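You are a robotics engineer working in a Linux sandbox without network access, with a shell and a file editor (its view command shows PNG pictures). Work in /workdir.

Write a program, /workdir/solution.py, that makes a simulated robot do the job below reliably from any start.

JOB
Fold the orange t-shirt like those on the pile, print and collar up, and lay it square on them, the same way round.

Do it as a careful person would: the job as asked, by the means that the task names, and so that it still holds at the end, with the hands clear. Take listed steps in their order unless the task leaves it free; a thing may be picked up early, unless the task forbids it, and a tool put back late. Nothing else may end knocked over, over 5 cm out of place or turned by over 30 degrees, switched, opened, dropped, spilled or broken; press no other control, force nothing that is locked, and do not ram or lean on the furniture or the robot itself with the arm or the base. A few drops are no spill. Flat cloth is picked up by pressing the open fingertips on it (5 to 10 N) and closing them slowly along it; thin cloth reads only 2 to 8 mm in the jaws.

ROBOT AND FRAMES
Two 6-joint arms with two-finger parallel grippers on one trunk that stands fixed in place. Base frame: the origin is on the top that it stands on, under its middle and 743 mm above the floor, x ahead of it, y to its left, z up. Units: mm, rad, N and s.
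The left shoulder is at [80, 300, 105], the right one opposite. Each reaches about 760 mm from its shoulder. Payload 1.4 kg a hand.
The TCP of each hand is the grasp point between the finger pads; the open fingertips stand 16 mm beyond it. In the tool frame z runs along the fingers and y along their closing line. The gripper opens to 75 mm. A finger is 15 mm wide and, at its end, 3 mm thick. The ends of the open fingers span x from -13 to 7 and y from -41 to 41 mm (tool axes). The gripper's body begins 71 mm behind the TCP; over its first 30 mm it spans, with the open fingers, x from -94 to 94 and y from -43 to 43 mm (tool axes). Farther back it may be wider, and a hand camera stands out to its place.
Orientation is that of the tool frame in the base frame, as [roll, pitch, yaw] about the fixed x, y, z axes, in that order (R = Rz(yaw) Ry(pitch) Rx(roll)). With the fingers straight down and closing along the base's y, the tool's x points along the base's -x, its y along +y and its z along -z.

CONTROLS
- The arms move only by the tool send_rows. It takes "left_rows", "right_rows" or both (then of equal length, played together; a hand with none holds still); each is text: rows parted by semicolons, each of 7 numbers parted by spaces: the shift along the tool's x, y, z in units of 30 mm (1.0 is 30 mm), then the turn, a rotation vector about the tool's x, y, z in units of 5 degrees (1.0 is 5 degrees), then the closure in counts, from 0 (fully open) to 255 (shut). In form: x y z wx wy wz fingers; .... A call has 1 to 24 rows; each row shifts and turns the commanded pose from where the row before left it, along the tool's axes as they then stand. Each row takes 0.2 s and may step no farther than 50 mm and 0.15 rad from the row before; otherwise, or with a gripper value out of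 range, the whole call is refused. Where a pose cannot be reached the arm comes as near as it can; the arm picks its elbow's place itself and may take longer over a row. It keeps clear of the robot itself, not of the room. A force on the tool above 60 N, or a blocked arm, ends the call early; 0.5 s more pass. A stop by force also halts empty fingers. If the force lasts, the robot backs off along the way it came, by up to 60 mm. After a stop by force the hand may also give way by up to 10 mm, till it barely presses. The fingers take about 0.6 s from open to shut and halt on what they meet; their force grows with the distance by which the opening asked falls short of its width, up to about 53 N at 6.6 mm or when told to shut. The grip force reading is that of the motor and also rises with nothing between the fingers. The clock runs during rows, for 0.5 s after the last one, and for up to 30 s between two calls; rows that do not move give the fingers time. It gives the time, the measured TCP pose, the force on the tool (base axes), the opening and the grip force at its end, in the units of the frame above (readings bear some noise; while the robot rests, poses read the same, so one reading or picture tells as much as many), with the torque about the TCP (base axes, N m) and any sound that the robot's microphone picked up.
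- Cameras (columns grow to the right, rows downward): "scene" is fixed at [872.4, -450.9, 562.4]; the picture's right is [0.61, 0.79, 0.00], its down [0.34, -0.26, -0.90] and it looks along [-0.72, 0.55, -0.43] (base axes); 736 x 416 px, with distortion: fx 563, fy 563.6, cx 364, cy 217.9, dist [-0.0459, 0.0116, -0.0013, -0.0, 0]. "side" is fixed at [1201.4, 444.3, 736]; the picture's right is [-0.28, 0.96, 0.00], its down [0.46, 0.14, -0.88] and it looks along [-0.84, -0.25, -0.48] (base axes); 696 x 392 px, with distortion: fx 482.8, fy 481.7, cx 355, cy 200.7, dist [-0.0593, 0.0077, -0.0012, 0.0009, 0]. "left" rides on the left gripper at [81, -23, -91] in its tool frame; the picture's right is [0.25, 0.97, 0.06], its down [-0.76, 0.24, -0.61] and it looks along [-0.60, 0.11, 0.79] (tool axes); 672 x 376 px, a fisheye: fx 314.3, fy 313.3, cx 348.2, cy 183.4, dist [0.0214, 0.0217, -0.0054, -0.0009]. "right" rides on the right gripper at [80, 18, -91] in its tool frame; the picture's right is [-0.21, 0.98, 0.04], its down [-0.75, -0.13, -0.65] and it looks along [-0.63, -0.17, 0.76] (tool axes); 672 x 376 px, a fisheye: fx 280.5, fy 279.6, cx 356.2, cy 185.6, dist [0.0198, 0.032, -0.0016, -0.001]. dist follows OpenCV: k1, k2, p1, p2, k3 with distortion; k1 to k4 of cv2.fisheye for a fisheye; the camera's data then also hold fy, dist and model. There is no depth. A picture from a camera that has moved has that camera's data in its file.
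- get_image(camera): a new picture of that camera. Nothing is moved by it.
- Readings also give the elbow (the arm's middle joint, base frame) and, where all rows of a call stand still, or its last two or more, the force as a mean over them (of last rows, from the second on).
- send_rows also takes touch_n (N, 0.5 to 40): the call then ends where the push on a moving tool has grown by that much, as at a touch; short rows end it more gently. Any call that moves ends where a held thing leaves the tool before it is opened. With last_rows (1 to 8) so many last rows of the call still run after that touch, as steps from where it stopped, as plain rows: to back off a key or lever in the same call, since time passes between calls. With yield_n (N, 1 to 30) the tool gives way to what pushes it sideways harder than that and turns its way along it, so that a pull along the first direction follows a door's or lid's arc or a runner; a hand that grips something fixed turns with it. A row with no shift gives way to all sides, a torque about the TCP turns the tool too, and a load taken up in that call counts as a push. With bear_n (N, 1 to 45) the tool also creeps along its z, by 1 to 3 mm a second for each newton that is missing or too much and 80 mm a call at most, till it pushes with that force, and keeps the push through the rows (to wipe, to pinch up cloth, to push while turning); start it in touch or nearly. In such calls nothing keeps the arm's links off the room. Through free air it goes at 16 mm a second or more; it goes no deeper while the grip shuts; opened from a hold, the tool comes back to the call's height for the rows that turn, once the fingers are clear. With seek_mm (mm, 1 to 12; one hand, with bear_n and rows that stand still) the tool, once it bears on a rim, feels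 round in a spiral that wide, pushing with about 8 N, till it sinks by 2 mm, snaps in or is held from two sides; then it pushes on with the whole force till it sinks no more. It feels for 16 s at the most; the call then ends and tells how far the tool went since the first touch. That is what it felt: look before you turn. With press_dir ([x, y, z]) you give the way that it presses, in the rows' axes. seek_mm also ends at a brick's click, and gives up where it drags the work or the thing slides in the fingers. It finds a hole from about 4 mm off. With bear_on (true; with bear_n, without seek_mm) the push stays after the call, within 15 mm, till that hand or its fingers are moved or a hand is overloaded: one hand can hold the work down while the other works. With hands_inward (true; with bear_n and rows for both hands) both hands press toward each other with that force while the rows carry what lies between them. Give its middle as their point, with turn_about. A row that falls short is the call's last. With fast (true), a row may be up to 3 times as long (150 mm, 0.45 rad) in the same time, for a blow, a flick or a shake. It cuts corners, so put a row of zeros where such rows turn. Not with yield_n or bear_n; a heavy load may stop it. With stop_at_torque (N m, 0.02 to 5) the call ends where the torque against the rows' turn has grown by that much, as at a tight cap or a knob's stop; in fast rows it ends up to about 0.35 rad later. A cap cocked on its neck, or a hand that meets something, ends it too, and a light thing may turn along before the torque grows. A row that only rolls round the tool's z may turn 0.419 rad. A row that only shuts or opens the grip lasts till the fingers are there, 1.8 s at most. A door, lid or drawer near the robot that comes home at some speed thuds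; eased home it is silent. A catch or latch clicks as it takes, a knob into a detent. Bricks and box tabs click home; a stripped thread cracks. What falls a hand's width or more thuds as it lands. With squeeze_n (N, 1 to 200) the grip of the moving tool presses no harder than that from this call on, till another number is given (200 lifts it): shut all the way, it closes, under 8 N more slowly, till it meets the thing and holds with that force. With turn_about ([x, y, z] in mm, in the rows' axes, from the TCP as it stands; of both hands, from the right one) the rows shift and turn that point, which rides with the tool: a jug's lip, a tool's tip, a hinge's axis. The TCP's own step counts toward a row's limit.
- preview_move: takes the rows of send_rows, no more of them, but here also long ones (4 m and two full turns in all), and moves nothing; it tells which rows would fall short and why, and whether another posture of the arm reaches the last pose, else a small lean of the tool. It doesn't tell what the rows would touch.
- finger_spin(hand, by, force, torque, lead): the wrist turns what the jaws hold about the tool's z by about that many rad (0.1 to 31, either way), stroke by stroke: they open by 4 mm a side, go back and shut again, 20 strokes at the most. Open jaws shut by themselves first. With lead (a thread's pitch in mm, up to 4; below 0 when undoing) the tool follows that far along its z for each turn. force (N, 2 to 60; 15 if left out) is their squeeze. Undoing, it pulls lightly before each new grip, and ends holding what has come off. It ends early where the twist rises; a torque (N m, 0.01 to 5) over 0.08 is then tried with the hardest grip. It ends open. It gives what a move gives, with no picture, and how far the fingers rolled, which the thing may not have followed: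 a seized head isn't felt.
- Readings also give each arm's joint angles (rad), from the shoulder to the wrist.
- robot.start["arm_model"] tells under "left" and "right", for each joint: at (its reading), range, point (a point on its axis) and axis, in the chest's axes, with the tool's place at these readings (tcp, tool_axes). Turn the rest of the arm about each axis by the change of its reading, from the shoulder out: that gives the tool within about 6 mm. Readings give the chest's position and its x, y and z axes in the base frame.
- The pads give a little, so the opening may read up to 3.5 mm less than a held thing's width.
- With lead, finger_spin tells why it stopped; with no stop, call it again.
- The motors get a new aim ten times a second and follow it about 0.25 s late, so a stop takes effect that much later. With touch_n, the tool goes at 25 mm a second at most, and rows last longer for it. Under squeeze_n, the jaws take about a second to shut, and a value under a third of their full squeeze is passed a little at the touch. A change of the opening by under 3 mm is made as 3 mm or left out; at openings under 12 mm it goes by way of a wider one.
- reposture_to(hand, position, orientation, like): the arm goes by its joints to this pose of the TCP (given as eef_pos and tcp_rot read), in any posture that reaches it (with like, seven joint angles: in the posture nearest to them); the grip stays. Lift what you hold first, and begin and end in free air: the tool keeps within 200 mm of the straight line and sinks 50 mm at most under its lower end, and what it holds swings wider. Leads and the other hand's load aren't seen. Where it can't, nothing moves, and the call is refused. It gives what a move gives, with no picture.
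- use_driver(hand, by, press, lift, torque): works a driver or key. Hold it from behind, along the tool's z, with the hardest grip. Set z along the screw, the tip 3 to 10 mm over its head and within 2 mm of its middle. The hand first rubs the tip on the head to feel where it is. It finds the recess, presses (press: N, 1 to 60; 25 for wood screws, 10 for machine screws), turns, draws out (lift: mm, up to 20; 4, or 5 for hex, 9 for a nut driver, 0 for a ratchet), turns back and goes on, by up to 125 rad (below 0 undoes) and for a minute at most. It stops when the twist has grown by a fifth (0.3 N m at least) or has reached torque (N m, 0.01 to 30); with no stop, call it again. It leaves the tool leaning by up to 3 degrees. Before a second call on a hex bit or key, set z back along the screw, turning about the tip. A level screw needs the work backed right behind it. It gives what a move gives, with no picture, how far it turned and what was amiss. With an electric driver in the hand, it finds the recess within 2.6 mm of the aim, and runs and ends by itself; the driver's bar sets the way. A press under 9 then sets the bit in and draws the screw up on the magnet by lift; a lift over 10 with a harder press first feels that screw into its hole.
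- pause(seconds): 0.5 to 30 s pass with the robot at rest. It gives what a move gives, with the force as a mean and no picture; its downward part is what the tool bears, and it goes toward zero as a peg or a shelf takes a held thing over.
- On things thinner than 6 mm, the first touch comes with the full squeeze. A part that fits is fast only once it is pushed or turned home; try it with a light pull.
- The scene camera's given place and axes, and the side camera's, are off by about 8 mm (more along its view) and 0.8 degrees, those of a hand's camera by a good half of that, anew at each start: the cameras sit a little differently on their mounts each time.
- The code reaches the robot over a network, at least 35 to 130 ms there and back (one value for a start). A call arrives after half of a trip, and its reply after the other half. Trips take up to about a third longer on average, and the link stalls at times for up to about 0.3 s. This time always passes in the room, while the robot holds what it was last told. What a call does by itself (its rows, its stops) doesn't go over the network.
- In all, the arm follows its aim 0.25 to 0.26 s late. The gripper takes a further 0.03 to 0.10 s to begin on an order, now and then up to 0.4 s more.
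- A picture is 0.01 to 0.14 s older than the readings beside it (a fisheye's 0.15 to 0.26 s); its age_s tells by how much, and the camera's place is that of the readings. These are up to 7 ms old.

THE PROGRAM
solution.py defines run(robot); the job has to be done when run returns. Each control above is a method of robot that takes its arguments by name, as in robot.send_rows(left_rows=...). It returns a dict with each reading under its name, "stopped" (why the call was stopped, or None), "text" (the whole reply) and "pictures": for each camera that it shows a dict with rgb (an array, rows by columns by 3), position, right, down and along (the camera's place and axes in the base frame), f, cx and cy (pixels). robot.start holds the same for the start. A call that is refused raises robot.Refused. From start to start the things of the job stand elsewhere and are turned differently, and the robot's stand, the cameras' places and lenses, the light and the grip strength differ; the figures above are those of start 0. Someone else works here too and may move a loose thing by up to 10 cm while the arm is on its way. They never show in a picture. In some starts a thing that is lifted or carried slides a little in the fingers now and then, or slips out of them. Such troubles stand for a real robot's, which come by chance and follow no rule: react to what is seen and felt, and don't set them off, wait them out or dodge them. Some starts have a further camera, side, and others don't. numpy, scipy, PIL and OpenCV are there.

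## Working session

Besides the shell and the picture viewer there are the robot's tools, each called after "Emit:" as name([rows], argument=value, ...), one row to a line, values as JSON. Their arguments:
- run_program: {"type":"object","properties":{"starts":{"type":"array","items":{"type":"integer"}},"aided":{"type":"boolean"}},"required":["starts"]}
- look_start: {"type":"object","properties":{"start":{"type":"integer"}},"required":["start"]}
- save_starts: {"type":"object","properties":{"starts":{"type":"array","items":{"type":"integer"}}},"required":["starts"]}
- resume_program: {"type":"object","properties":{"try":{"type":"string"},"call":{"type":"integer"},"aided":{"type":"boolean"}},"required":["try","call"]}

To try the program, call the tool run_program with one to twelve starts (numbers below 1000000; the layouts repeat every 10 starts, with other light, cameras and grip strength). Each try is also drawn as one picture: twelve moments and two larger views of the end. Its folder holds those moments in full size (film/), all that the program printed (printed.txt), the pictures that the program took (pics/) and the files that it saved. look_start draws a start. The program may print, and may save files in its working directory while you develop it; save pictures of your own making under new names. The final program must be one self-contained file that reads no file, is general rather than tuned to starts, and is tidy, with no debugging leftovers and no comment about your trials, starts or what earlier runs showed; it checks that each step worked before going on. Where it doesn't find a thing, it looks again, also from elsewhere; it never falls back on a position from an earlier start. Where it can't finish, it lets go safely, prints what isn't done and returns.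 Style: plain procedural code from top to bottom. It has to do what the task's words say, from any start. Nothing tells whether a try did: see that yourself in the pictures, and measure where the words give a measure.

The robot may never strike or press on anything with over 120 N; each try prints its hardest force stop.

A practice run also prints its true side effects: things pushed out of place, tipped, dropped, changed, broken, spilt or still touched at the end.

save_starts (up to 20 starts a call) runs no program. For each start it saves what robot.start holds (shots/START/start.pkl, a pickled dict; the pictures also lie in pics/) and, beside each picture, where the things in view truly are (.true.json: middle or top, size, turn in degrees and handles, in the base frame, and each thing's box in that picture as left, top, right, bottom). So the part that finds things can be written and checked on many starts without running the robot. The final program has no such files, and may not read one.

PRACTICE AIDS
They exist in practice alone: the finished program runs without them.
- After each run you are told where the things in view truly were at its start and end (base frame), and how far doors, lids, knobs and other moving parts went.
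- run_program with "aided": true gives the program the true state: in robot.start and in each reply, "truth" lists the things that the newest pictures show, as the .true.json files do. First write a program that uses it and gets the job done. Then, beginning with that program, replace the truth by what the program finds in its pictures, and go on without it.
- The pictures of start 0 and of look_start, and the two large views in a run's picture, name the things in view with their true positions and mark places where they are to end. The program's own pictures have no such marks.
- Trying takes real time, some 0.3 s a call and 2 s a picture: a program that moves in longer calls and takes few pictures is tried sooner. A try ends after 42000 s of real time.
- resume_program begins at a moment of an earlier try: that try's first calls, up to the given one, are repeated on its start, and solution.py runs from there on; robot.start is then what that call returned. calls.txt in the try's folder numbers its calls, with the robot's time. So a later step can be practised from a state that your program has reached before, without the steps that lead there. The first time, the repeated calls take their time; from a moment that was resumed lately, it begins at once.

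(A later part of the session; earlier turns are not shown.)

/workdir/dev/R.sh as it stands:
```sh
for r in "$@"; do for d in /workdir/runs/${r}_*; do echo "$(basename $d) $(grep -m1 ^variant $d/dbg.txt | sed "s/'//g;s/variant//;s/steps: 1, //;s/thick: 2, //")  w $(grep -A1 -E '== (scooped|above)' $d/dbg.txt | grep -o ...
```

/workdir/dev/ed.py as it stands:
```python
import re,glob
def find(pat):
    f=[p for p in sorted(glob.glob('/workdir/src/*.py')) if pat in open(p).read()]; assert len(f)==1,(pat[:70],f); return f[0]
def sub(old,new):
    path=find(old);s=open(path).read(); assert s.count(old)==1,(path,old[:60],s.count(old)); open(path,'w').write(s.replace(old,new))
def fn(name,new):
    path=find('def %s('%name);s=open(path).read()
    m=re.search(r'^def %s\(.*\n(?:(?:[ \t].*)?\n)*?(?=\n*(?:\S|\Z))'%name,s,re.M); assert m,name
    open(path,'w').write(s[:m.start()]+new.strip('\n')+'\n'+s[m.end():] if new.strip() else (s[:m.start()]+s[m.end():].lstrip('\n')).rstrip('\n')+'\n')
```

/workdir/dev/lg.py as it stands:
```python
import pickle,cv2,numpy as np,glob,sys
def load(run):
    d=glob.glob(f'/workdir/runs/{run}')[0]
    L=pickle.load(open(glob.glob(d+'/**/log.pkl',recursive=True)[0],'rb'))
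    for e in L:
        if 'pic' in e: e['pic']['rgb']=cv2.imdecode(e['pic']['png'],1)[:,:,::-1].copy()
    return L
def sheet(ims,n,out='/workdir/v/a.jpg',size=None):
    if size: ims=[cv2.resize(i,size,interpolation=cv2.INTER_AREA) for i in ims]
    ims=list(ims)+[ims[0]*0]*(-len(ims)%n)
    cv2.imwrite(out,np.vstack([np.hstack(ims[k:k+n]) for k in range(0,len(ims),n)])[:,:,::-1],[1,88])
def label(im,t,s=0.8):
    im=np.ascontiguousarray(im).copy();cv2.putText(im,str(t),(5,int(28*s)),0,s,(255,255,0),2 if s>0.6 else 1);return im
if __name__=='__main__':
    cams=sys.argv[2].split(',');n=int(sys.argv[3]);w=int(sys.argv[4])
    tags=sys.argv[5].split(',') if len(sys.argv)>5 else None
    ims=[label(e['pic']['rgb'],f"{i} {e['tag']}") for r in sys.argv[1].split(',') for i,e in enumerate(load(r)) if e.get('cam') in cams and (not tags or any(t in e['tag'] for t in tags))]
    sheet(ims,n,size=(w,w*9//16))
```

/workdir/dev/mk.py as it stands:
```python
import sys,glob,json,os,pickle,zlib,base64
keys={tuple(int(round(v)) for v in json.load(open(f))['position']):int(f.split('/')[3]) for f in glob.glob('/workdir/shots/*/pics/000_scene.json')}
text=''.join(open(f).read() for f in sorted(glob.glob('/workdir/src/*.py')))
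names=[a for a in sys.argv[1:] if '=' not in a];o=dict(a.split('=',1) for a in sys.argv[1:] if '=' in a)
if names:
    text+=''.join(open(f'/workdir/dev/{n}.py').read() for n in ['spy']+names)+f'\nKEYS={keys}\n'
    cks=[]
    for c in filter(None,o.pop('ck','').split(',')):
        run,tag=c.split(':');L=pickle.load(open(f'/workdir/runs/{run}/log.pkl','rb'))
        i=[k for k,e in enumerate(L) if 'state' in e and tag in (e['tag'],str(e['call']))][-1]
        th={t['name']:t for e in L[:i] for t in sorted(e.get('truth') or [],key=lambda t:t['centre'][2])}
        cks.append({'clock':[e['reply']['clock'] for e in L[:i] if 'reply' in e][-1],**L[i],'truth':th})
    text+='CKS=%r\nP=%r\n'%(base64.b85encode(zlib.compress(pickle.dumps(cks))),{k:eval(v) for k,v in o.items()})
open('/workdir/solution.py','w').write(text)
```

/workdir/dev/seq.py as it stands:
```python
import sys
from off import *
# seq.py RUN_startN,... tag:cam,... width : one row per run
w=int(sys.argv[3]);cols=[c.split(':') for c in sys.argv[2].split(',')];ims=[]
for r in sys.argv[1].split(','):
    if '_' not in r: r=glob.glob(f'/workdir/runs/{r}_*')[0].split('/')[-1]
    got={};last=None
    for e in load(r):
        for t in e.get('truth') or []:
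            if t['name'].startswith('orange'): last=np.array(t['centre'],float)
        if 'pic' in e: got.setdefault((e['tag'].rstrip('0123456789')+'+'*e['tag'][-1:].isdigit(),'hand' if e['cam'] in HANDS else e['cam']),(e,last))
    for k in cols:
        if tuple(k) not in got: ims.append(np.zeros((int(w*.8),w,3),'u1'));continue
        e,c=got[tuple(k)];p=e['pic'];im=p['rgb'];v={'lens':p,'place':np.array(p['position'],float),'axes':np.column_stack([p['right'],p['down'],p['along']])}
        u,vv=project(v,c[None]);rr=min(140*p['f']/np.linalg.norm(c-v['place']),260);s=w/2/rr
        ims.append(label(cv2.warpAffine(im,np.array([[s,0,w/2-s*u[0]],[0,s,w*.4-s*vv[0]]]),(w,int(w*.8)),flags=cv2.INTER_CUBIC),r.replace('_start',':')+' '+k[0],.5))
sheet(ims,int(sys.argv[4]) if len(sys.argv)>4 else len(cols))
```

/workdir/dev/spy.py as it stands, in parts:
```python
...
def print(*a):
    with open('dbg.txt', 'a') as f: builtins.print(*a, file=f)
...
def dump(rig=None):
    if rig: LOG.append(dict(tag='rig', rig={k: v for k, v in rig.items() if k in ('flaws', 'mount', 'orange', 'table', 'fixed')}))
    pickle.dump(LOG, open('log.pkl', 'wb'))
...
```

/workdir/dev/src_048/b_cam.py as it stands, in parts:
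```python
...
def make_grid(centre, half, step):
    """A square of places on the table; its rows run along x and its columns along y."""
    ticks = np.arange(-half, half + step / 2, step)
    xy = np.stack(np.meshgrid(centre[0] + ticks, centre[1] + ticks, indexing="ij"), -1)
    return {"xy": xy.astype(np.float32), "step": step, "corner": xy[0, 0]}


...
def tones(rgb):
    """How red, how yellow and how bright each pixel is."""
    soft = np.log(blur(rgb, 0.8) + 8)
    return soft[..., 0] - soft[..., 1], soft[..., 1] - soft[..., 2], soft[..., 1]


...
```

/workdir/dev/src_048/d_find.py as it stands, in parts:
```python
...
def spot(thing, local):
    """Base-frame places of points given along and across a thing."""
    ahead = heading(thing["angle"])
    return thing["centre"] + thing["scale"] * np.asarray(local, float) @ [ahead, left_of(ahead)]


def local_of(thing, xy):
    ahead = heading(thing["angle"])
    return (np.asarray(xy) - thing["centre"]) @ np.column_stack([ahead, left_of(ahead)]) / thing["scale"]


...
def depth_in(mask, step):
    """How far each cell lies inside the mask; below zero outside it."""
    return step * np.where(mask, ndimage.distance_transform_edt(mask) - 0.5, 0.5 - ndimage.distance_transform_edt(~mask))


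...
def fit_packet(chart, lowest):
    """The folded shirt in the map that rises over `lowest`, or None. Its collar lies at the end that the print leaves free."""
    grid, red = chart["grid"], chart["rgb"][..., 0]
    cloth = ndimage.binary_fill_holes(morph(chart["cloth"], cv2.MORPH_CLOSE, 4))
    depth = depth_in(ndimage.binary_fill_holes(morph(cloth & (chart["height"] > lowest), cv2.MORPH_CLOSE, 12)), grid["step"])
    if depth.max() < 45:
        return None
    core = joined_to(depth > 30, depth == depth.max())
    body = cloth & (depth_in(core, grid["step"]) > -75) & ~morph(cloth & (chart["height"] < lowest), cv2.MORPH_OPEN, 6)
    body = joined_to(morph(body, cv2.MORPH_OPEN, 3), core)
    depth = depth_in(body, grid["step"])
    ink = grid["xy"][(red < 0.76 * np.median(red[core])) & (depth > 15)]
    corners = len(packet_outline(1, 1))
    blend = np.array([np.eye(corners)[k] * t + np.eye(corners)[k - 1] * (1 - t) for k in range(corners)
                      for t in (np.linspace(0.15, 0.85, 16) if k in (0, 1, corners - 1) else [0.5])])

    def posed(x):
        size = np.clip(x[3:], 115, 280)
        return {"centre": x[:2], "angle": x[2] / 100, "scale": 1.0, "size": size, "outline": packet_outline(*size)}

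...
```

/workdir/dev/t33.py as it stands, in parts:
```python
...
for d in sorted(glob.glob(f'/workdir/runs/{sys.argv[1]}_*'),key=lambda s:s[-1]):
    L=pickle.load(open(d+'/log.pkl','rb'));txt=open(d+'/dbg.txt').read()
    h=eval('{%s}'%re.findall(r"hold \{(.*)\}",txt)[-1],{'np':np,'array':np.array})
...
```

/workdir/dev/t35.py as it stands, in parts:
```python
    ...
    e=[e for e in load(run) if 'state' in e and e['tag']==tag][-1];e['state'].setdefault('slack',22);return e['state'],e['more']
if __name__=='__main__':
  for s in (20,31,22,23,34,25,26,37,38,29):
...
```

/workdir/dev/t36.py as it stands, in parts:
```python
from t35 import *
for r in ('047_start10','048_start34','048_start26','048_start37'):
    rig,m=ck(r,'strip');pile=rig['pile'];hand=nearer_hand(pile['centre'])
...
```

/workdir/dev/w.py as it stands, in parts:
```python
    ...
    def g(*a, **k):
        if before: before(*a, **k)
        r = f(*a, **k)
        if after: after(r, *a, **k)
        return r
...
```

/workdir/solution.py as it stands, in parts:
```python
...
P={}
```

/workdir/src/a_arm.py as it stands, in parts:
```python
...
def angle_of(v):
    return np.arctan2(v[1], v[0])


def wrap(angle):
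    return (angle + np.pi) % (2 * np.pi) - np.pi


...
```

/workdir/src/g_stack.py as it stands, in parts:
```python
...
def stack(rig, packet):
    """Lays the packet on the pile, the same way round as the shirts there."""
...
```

View /workdir/v/a.jpg

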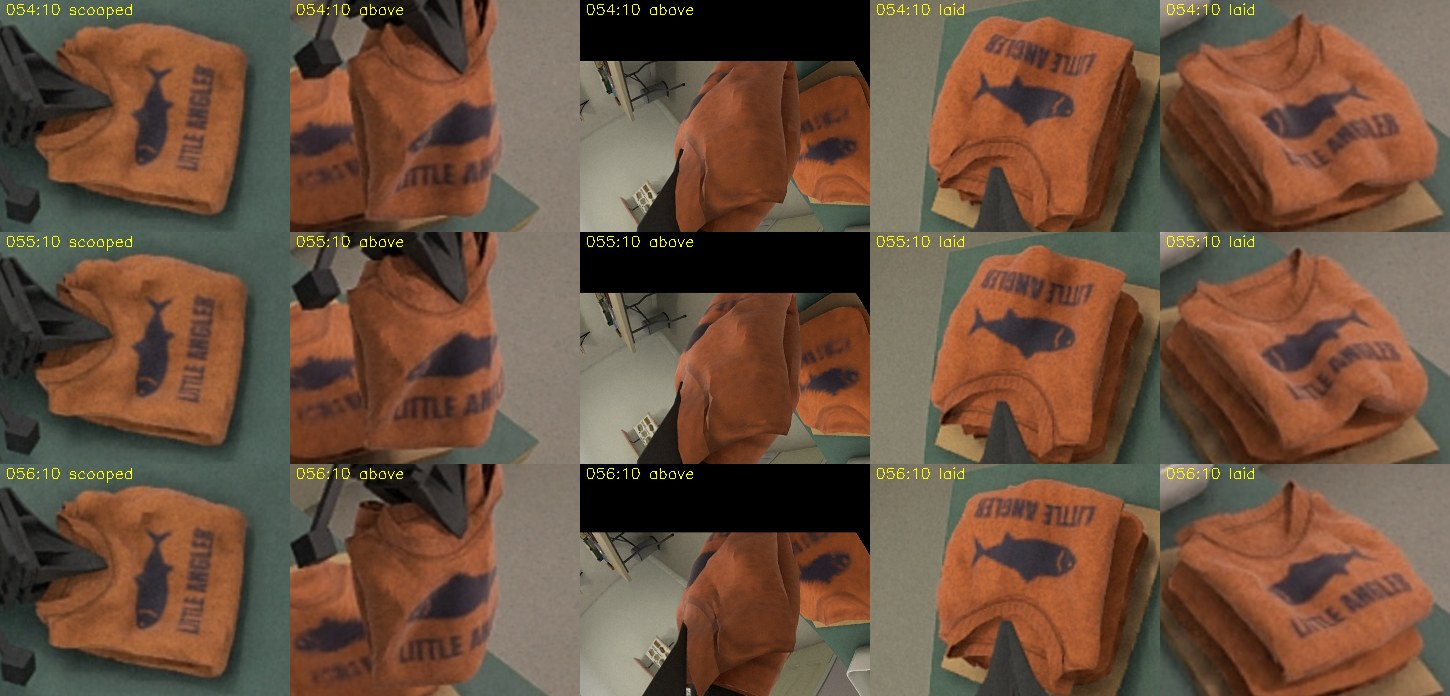

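```bash
cd /workdir/dev; cat > queue.txt <<'E'
hold=('left',0,0.6),steps=1,thick=2,steep=0.55,aside=5,drag=65
hold=('left',0,0.6),steps=1,thick=2,steep=0.8,aside=5,drag=45
hold=('left',0,0.6),steps=1,thick=2,steep=0.3,aside=5,drag=40
E
python mk.py w e9 e16 ck=047_start10:scoop
```

```text
(no output)
```

Emit:
resume_program(try="047_start10", call=271, aided=true)

```text
start 10: the program ran to its end; ended at 395 s after 27 calls; force stops 0; side effects: none; picture: runs/057_start10/film.png
truly, at the start (base frame, mm): orange club t-shirt middle [310.0, 100.0, 0.0], its own corners (two of the hem, then the upper outer ends) [[530.0, -12.0, -1.0], [263.0, -149.0, -1.0], [224.0, 72.0, 16.0], [459.0, 297.0, -1.0]], the middle of its top edge [219.0, 258.0, -1.0], 96% lying open; shirt basket middle [515.0, 448.0, 29.0], turned 28.0 degrees; folded club t-shirt middle [667.0, 202.0, 38.0]; folded club t-shirt middle [663.0, 204.0, 18.0]; shirt board middle [664.0, 204.0, 3.0], turned 13.0 degrees
truly, at the end (base frame, mm): orange club t-shirt middle [674.0, 189.0, 61.0], its own corners (two of the hem, then the upper outer ends) [[619.0, 278.0, 60.0], [672.0, 280.0, 65.0], [726.0, 143.0, 70.0], [710.0, 227.0, 65.0]], the middle of its top edge [648.0, 279.0, 63.0], 28% lying open; folded club t-shirt middle [667.0, 202.0, 37.0]; folded club t-shirt middle [663.0, 204.0, 18.0]; shirt board middle [664.0, 204.0, 3.0], turned 13.0 degrees; shirt basket middle [515.0, 448.0, 29.0], turned 28.0 degrees
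```

Emit:
resume_program(try="047_start10", call=271, aided=true)

```text
start 10: the program ran to its end; ended at 396 s after 27 calls; force stops 0; side effects: none; picture: runs/058_start10/film.png
truly, at the start (base frame, mm): orange club t-shirt middle [310.0, 100.0, 0.0], its own corners (two of the hem, then the upper outer ends) [[530.0, -12.0, -1.0], [263.0, -149.0, -1.0], [224.0, 72.0, 16.0], [459.0, 297.0, -1.0]], the middle of its top edge [219.0, 258.0, -1.0], 96% lying open; shirt basket middle [515.0, 448.0, 29.0], turned 28.0 degrees; folded club t-shirt middle [667.0, 202.0, 38.0]; folded club t-shirt middle [663.0, 204.0, 18.0]; shirt board middle [664.0, 204.0, 3.0], turned 13.0 degrees
truly, at the end (base frame, mm): orange club t-shirt middle [677.0, 191.0, 63.0], its own corners (two of the hem, then the upper outer ends) [[618.0, 277.0, 64.0], [675.0, 280.0, 73.0], [729.0, 147.0, 75.0], [711.0, 231.0, 72.0]], the middle of its top edge [646.0, 279.0, 67.0], 26% lying open; folded club t-shirt middle [666.0, 202.0, 37.0]; folded club t-shirt middle [663.0, 204.0, 18.0]; shirt board middle [664.0, 204.0, 3.0], turned 13.0 degrees; shirt basket middle [515.0, 448.0, 29.0], turned 28.0 degrees
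```

Emit:
resume_program(try="047_start10", call=271, aided=true)

```text
start 10: the program ran to its end; ended at 395 s after 27 calls; force stops 0; side effects: none; picture: runs/059_start10/film.png
truly, at the start (base frame, mm): orange club t-shirt middle [310.0, 100.0, 0.0], its own corners (two of the hem, then the upper outer ends) [[530.0, -12.0, -1.0], [263.0, -149.0, -1.0], [224.0, 72.0, 16.0], [459.0, 297.0, -1.0]], the middle of its top edge [219.0, 258.0, -1.0], 96% lying open; shirt basket middle [515.0, 448.0, 29.0], turned 28.0 degrees; folded club t-shirt middle [667.0, 202.0, 38.0]; folded club t-shirt middle [663.0, 204.0, 18.0]; shirt board middle [664.0, 204.0, 3.0], turned 13.0 degrees
truly, at the end (base frame, mm): orange club t-shirt middle [674.0, 193.0, 62.0], its own corners (two of the hem, then the upper outer ends) [[617.0, 283.0, 64.0], [670.0, 283.0, 66.0], [726.0, 146.0, 71.0], [709.0, 231.0, 66.0]], the middle of its top edge [645.0, 281.0, 65.0], 28% lying open; folded club t-shirt middle [667.0, 202.0, 37.0]; folded club t-shirt middle [663.0, 204.0, 18.0]; shirt board middle [664.0, 204.0, 3.0], turned 13.0 degrees; shirt basket middle [515.0, 448.0, 29.0], turned 28.0 degrees
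```

```bash
cd /workdir/dev; sh R.sh 057 058 059; python seq.py 057,058,059 laid:hand,laid:scene 290 6
```

```text
057_start10  {hold: (left, 0, 0.6), steep: 0.55, aside: 5, drag: 65}  w   5.8  5.8 top 52.0
laid | mean -14 -4 | neck 79 1 | corners -100 -72, 80 -75, 89 74, -95 81 | turn -1 | z 13 37 open 0.28 | pile 667 202 37 48
058_start10  {hold: (left, 0, 0.6), steep: 0.8, aside: 5, drag: 45}  w   5.8  5.8 top 52.0
laid | mean -13 -8 | neck 80 2 | corners -93 -77, 72 -77, 84 71, -99 66 | turn 1 | z 15 45 open 0.26 | pile 666 202 37 48
059_start10  {hold: (left, 0, 0.6), steep: 0.3, aside: 5, drag: 40}  w   6.1  5.8 top 53.0
laid | mean -10 -5 | neck 82 4 | corners -96 -74, 85 -73, 93 73, -92 80 | turn -1 | z 14 38 open 0.28 | pile 667 202 37 48
```

View /workdir/v/a.jpg

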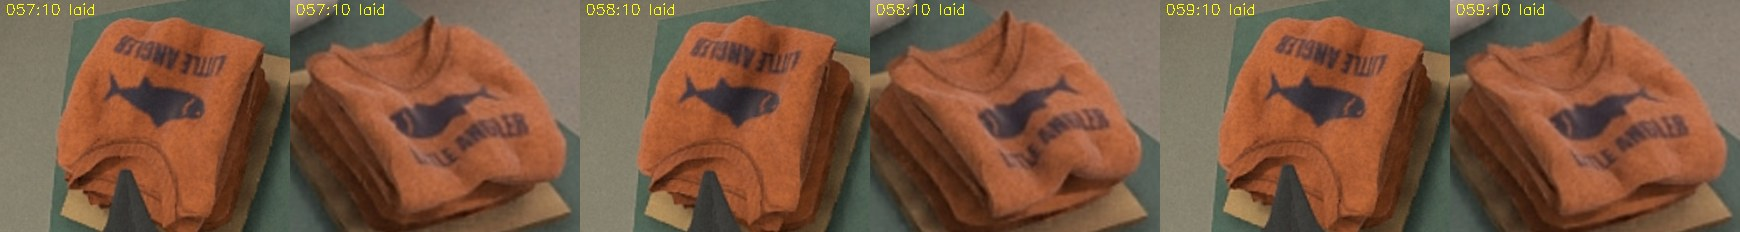

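```bash
cd /workdir/dev; grep -n "def tones" -A8 ../src/b_cam.py; grep -n "def cloth_map" -A48 ../src/b_cam.py; cat > t37.py <<'E'
from off import *
def chart_of(e):
    m=e['map'];rgb=cv2.imdecode(m['rgb'],1).astype('f4');n=len(rgb);g=make_grid(m['corner']+190,190,m['step'])
    assert g['xy'].shape[0]==n,(g['xy'].shape,n)
    return {'grid':g,'rgb':rgb,'cloth':np.unpackbits(m['cloth'])[:n*n].reshape(n,n)>0,'height':m['height'].astype('f4')}
if __name__=='__main__':
    A=[]
    for d in sorted(glob.glob('/workdir/runs/04[678]_*')):
        L=pickle.load(open(d+'/log.pkl','rb'))
        A+=[(d.split('/')[-1],e) for e in L if 'map' in e and len(e['lines'][0])==12]
    pickle.dump(A,open('/tmp/packets.pkl','wb'));print(len(A))
    ims=[]
    for r,e in [a for a in A if a[0]=='048_start26'][5:6]+[a for a in A if a[0]=='048_start20'][-1:]+A[3::22]:
        c=chart_of(e);red,yel,br=tones(c['rgb']);core=depth_in(c['cloth'],c['grid']['step'])>15
        x=red/np.median(red[core]);y=c['rgb'][...,0]/np.median(c['rgb'][...,0][core])
        f=lambda a:np.repeat(np.clip(a*200,0,255).astype('u1')[...,None],3,2)
        ims.append(np.vstack([c['rgb'].astype('u1')[40:-40,40:-40],f((y<.76)*core)[40:-40,40:-40],f((x<.72)*core)[40:-40,40:-40]]))
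    sheet(ims,10)
E
python t37.py
```

```text
63:def tones(rgb):
64-    """How red, how yellow and how bright each pixel is."""
65-    soft = np.log(blur(rgb, 0.8) + 8)
66-    return soft[..., 0] - soft[..., 1], soft[..., 1] - soft[..., 2], soft[..., 1]
67-
68-
69-def hidden_part(view, joints):
70-    """The pixels that the robot itself may cover."""
71-    hidden = (view["rgb"].max(2) < 12).astype(np.uint8)
253:def cloth_map(rig, views, centre, half, about):
254-    """Outline, height over the table and colour of cloth that is about so high, from views that see it from different places."""
255-    grid = make_grid(centre, half, 1.5)
256-    levels = np.arange(max(about - 50, 0.0), about + 42, 2.5)
257-    window = lambda layer: cv2.blur(layer, (7, 7))
258-    scores = []
259-    for level in levels:
260-        layers = [[from_above(v, name, grid, rig["table"] + level) for name in ("weave", "cloth", "bare")] for v in views]
261-        weaves = [w - window(w) for w, _, _ in layers]
262-        weaves = [w / np.sqrt(window(w * w) + 2e-5) for w in weaves]
263-        cloths = [c for _, c, _ in layers]
264-        pairs = list(itertools.combinations(range(len(views)), 2))
265-        alike = sum(weaves[i] * weaves[j] * cloths[i] * cloths[j] for i, j in pairs)
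266-        seen = sum(cloths[i] * cloths[j] for i, j in pairs)
267-        bare = np.mean([b for _, _, b in layers], 0)
268-        scores.append(blur(alike, 3) / (blur(seen, 3) + 0.15) - bare - (seen < 0.5))
269-    scores = np.array(scores)
270-    weights = np.exp(12 * (scores - scores.max(0)))
271-    weights *= np.abs(np.arange(len(levels))[:, None, None] - scores.argmax(0)) <= 1
272-    height = ((weights * levels[:, None, None]).sum(0) / weights.sum(0)).astype(np.float32)
273-    sure = morph((scores.max(0) > 0.3) & (np.abs(height - ndimage.median_filter(height, 7)) < 4), cv2.MORPH_OPEN, 2)
274-    if sure.any():
275-        height = height[tuple(ndimage.distance_transform_edt(~sure, return_distances=False, return_indices=True))]
276-    rim = rig["table"] + blur(np.maximum(0.6 * height, height - 12), 5)
277-    cloth = sum(from_above(v, "cloth", grid, rim) for v in views)
278-    bare = sum(from_above(v, "bare", grid, rim) for v in views)
279-    shown = [from_above(v, "cloth", grid, rig["table"] + height)[..., None] + 1e-3 for v in views]
280-    rgb = sum(from_above(v, "rgb", grid, rig["table"] + height) * w for v, w in zip(views, shown)) / sum(shown)
281-    return {"grid": grid, "cloth": cloth > 0.5 + 1.5 * bare, "height": height, "sure": sure, "rgb": rgb}
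211
```

View /workdir/v/a.jpg

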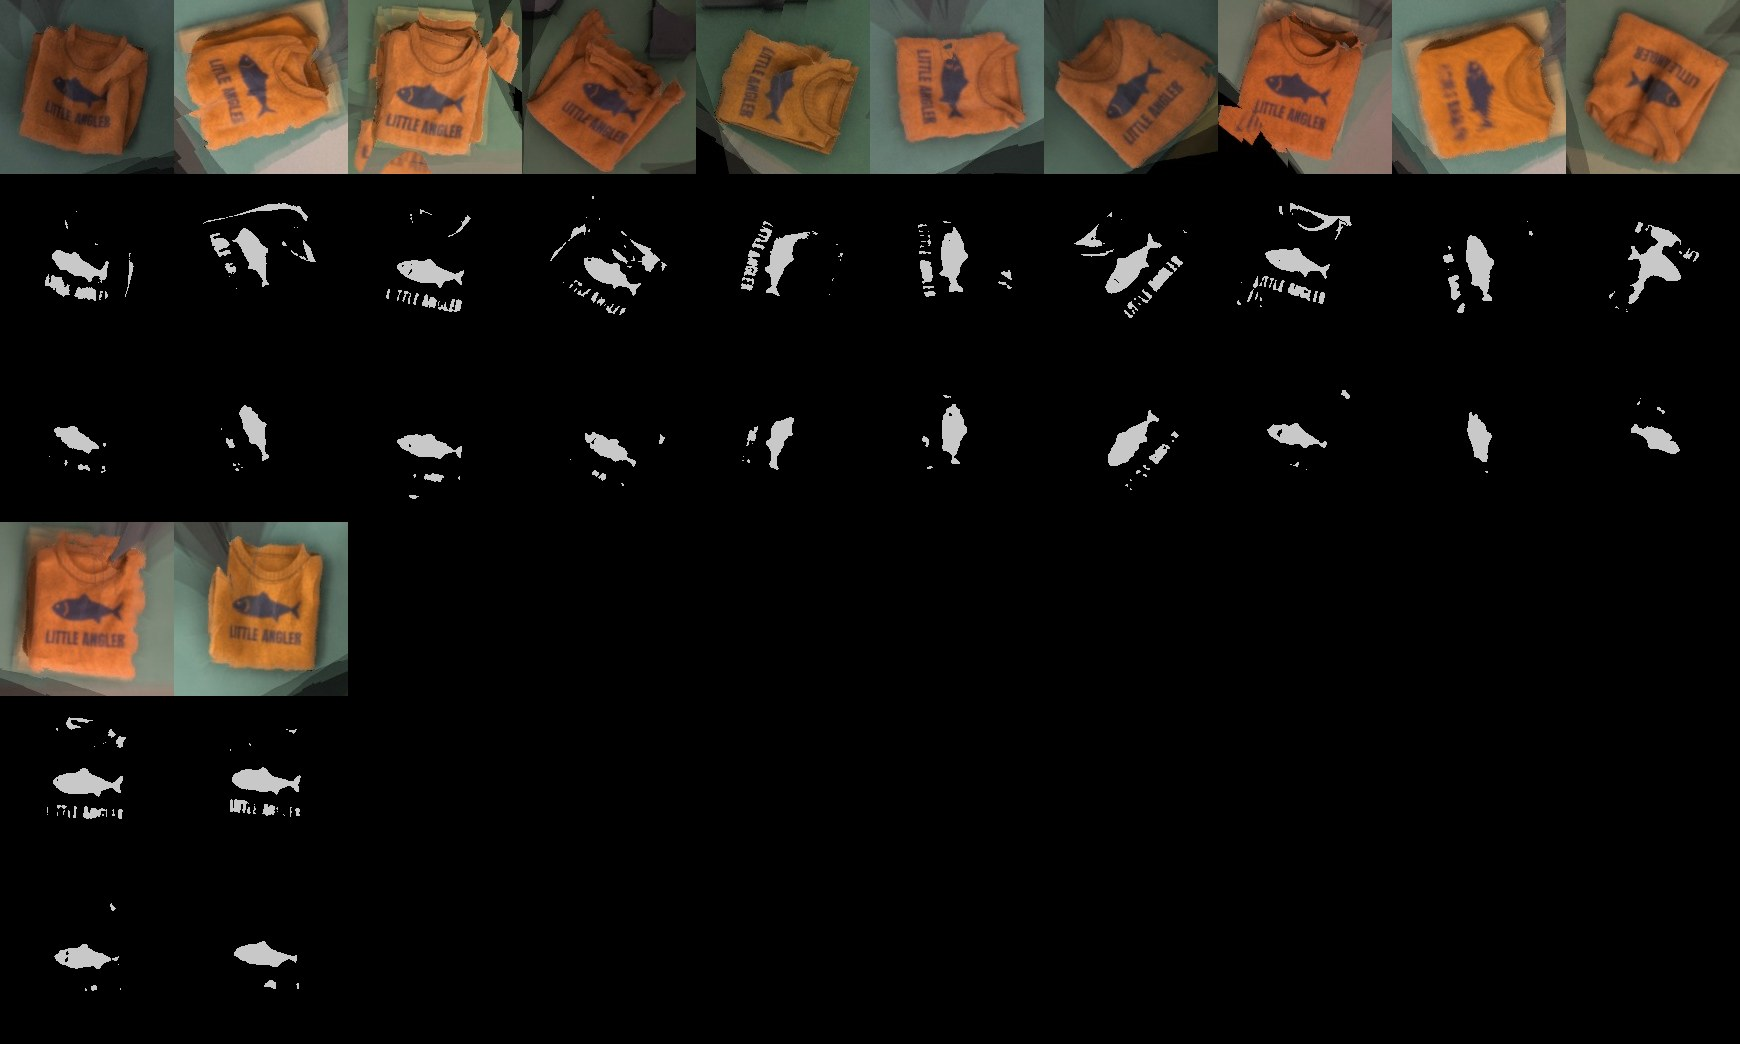

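```bash
cd /workdir/dev; python - <<'E'
from ed import *
sub('''    grid, red = chart["grid"], chart["rgb"][..., 0]
''','''    grid, warmth = chart["grid"], sum(tones(chart["rgb"])[:2])
''')
sub('''(red < 0.76 * np.median(red[core])) & (depth > 15)]''','''(warmth < 0.82 * np.median(warmth[core])) & (depth > 20)]''')
E
cat > t38.py <<'E'
from t37 import *
from multiprocessing import Pool
A=pickle.load(open('/tmp/packets.pkl','rb'))
def one(k):
    r,e=A[k];T=e['things'];c=chart_of(e);tag=e['tag']
    if tag=='pile':
        if 'folded club t-shirt' not in T: return None
        p=fit_packet(c,28);t=T['folded club t-shirt']
    elif tag=='laid': p=fit_packet(c,28);t=T['orange club t-shirt']
    else: p=fit_packet(c,3);t=T['orange club t-shirt'];tag='table'
    if p is None: return r,tag,None
    if 'corners' in t and tag!='pile':
        a=angle_of(np.array(t['neck'][:2])-t['centre'][:2]);F={'centre':np.array(t['centre'][:2]),'angle':a,'scale':1};q=local_of(F,np.array(t['corners'])[:,:2]);q=q[np.argsort(np.arctan2(*(q-q.mean(0)).T[::-1]))];a+=angle_of(q[1]+q[2]-q[0]-q[3])
    else:
        l=e['lines'][0];a0=angle_of(l[1]-l[0]);a=np.radians(T['shirt board']['yaw']+90);a+=np.pi*(abs(wrap(a-a0))>2)
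    return r,tag,np.r_[np.degrees(wrap(p['angle']-a)),local_of(p,t['centre'][:2]),p['size'],p['print'],p['beyond'],p['top'],p['peak']]
with Pool(6) as P: R=[x for x in P.map(one,range(len(A))) if x]
for tag in ('pile','table','laid'):
    X=np.array([x[2] for x in R if x[1]==tag and x[2] is not None]);print(tag,len(X),'[angle,u,v,L,W,print,beyond,top,peak]');print(np.percentile(X,[0,5,50,95,100],0).round())
    for x in R:
        if x[1]==tag and (x[2] is None or abs(x[2][0])>9 or x[2][5]<1800): print('  ',x[0],x[2] if x[2] is None else x[2].round())
E
nproc; OMP_NUM_THREADS=1 python t38.py
```

```text
2
pile 65 [angle,u,v,L,W,print,beyond,top,peak]
[[  -2. -423. -254.  115.  115. -428.    3.   29.   31.]
 [  -1.   -6.   -3.  189.  170. 1139.    3.   39.   44.]
 [   1.   -0.    2.  197.  178. 4882.    5.   51.   55.]
 [   9.   17.    8.  211.  187. 5375.   50.   62.   67.]
 [  75.  460.  251.  280.  235. 5517.   90.   62.   78.]]
   046_start28 [ 10. 329. 251. 280. 235.  11.  67.  29.  33.]
   046_start28 [  75. -423.  196.  115.  115.  -90.   59.   37.   42.]
   046_start28 [ 45. 460. -23. 249. 190. 351.  90.  29.  31.]
   046_start28 [  14. -387. -254.  160.  170. -428.   61.   29.   31.]
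table 117 [angle,u,v,L,W,print,beyond,top,peak]
[[ -86.  -26.  -12.  177.  141. 1706.    1.   23.   34.]
 [  -4.  -19.   -7.  185.  149. 2952.    2.   25.   35.]
 [  -0.   -8.    0.  191.  170. 4455.    4.   29.   39.]
 [   3.   -2.    7.  200.  186. 4916.   13.   32.   47.]
 [  90.    3.   16.  233.  194. 5303.   25.   39.   69.]]
   046_start12 [ -85.  -13.   -6.  225.  181. 4198.   25.   24.   39.]
   046_start12 [ -86.  -14.   -7.  233.  176. 4583.   13.   27.   39.]
   046_start2 [  90.   -5.   -0.  184.  170. 2565.   17.   31.   47.]
   047_start0 [   0.  -19.   -8.  205.  176. 1706.    5.   39.   69.]
   047_start0 [   3.  -15.  -12.  199.  176. 1791.    3.   30.   44.]
laid 29 [angle,u,v,L,W,print,beyond,top,peak]
[[ -93.  -65.  -16.  173.  152.  608.    5.   74.   80.]
 [ -77.  -31.  -10.  186.  159. 1874.    5.   76.   82.]
 [  -1.  -11.   -1.  201.  168. 4725.   14.   81.   92.]
 [   6.    4.   11.  226.  200. 5324.   34.   89.   99.]
 [  71.  420.   34.  280.  206. 5866.   75.   95.  103.]]
   046_start12 [-85. -28.   1. 228. 152. 990.  17.  74.  89.]
   046_start14 [  71.  420.    8.  173.  162. 3339.    7.   87.   94.]
   047_start0 [-65. -65.  34. 280. 180. 608.  75.  79.  97.]
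   047_start15 [ -93.  -18.  -12.  223.  193. 3704.   14.   81.   96.]
```

```bash
cd /workdir/dev; cat > story.py <<'E'
import sys
from off import *
# story.py RUN:starts ncols width [h] : every map of the open shirt and the first of the packet, collar up
run,starts=sys.argv[1].split(':');n=int(sys.argv[2]);w=int(sys.argv[3]);H=len(sys.argv)>4 and 'h' in sys.argv[4];key=len(sys.argv)>4 and 'k' in sys.argv[4];ims=[]
if not starts: starts=','.join(sorted([d.split('start')[1] for d in glob.glob(f'/workdir/runs/{run}_*')],key=lambda s:(int(s)%10,int(s))))
def draw(e,c,a,half):
    m=e['map'];rgb=cv2.imdecode(m['rgb'],1);k=len(rgb)
    if H: rgb=(cv2.applyColorMap(np.clip(m['height']*255./45,0,255).astype('u1'),cv2.COLORMAP_TURBO)[:,:,::-1]*np.unpackbits(m['cloth'])[:k*k].reshape(k,k,1)).astype('u1')
    g=np.linspace(half,-half,w);xy=spot({'centre':c,'angle':a,'scale':1},np.stack(np.meshgrid(g,g,indexing='ij'),-1))
    p=((xy-m['corner'])/m['step']).astype('f4');return cv2.remap(cv2.GaussianBlur(rgb,(3,3),.6),p[...,1],p[...,0],cv2.INTER_LINEAR)
for s in starts.split(','):
    row=[]
    for e in [e for e in load(f'{run}_start{s}') if 'map' in e and e['tag'] not in ('pile','laid')]:
        l=e['lines'][0];neck=(l[len(l)//2]+l[len(l)//2-1])/2;hem=(l[0]+l[-1])/2
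        row.append((e['tag'],label(draw(e,(neck+hem)/2,angle_of(neck-hem),255 if len(l)>12 else 150),s+' '+e['tag'],.45)))
        if len(l)==12: break
    if key:
        f=[i for i,(t,_) in enumerate(row) if t=='fold' or t.startswith(('lead','pinch'))]+[len(row)-1]*3
        row=[row[i] for i in (0,f[0]-1,f[0],len(row)-2,len(row)-1)]
    ims+=[i for _,i in row]
    if not key: ims+=[np.zeros((w,w,3),'u1')]*(-len(row)%n)
sheet(ims,n)
E
python story.py 048:20,25,35,26,36,23,22,37 10 196 k
```

```text
(no output)
```

View /workdir/v/a.jpg

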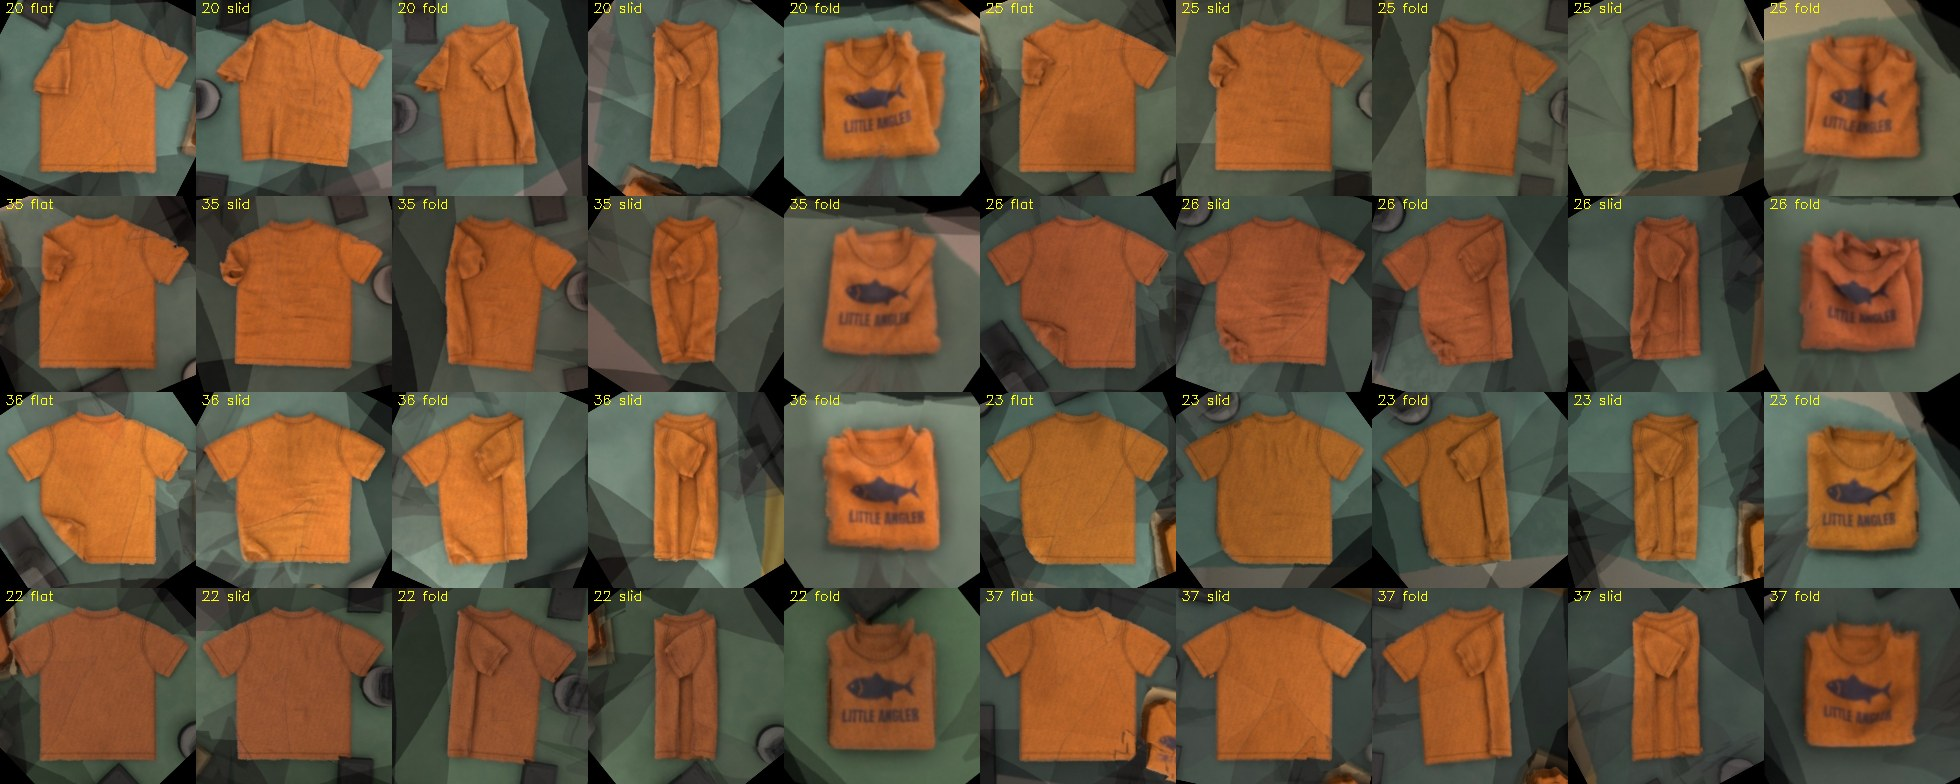

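```bash
cd /workdir/dev; python story.py 047:0,10,5,15,6,16,3,13,9,19 10 196 k
```

```text
(no output)
```

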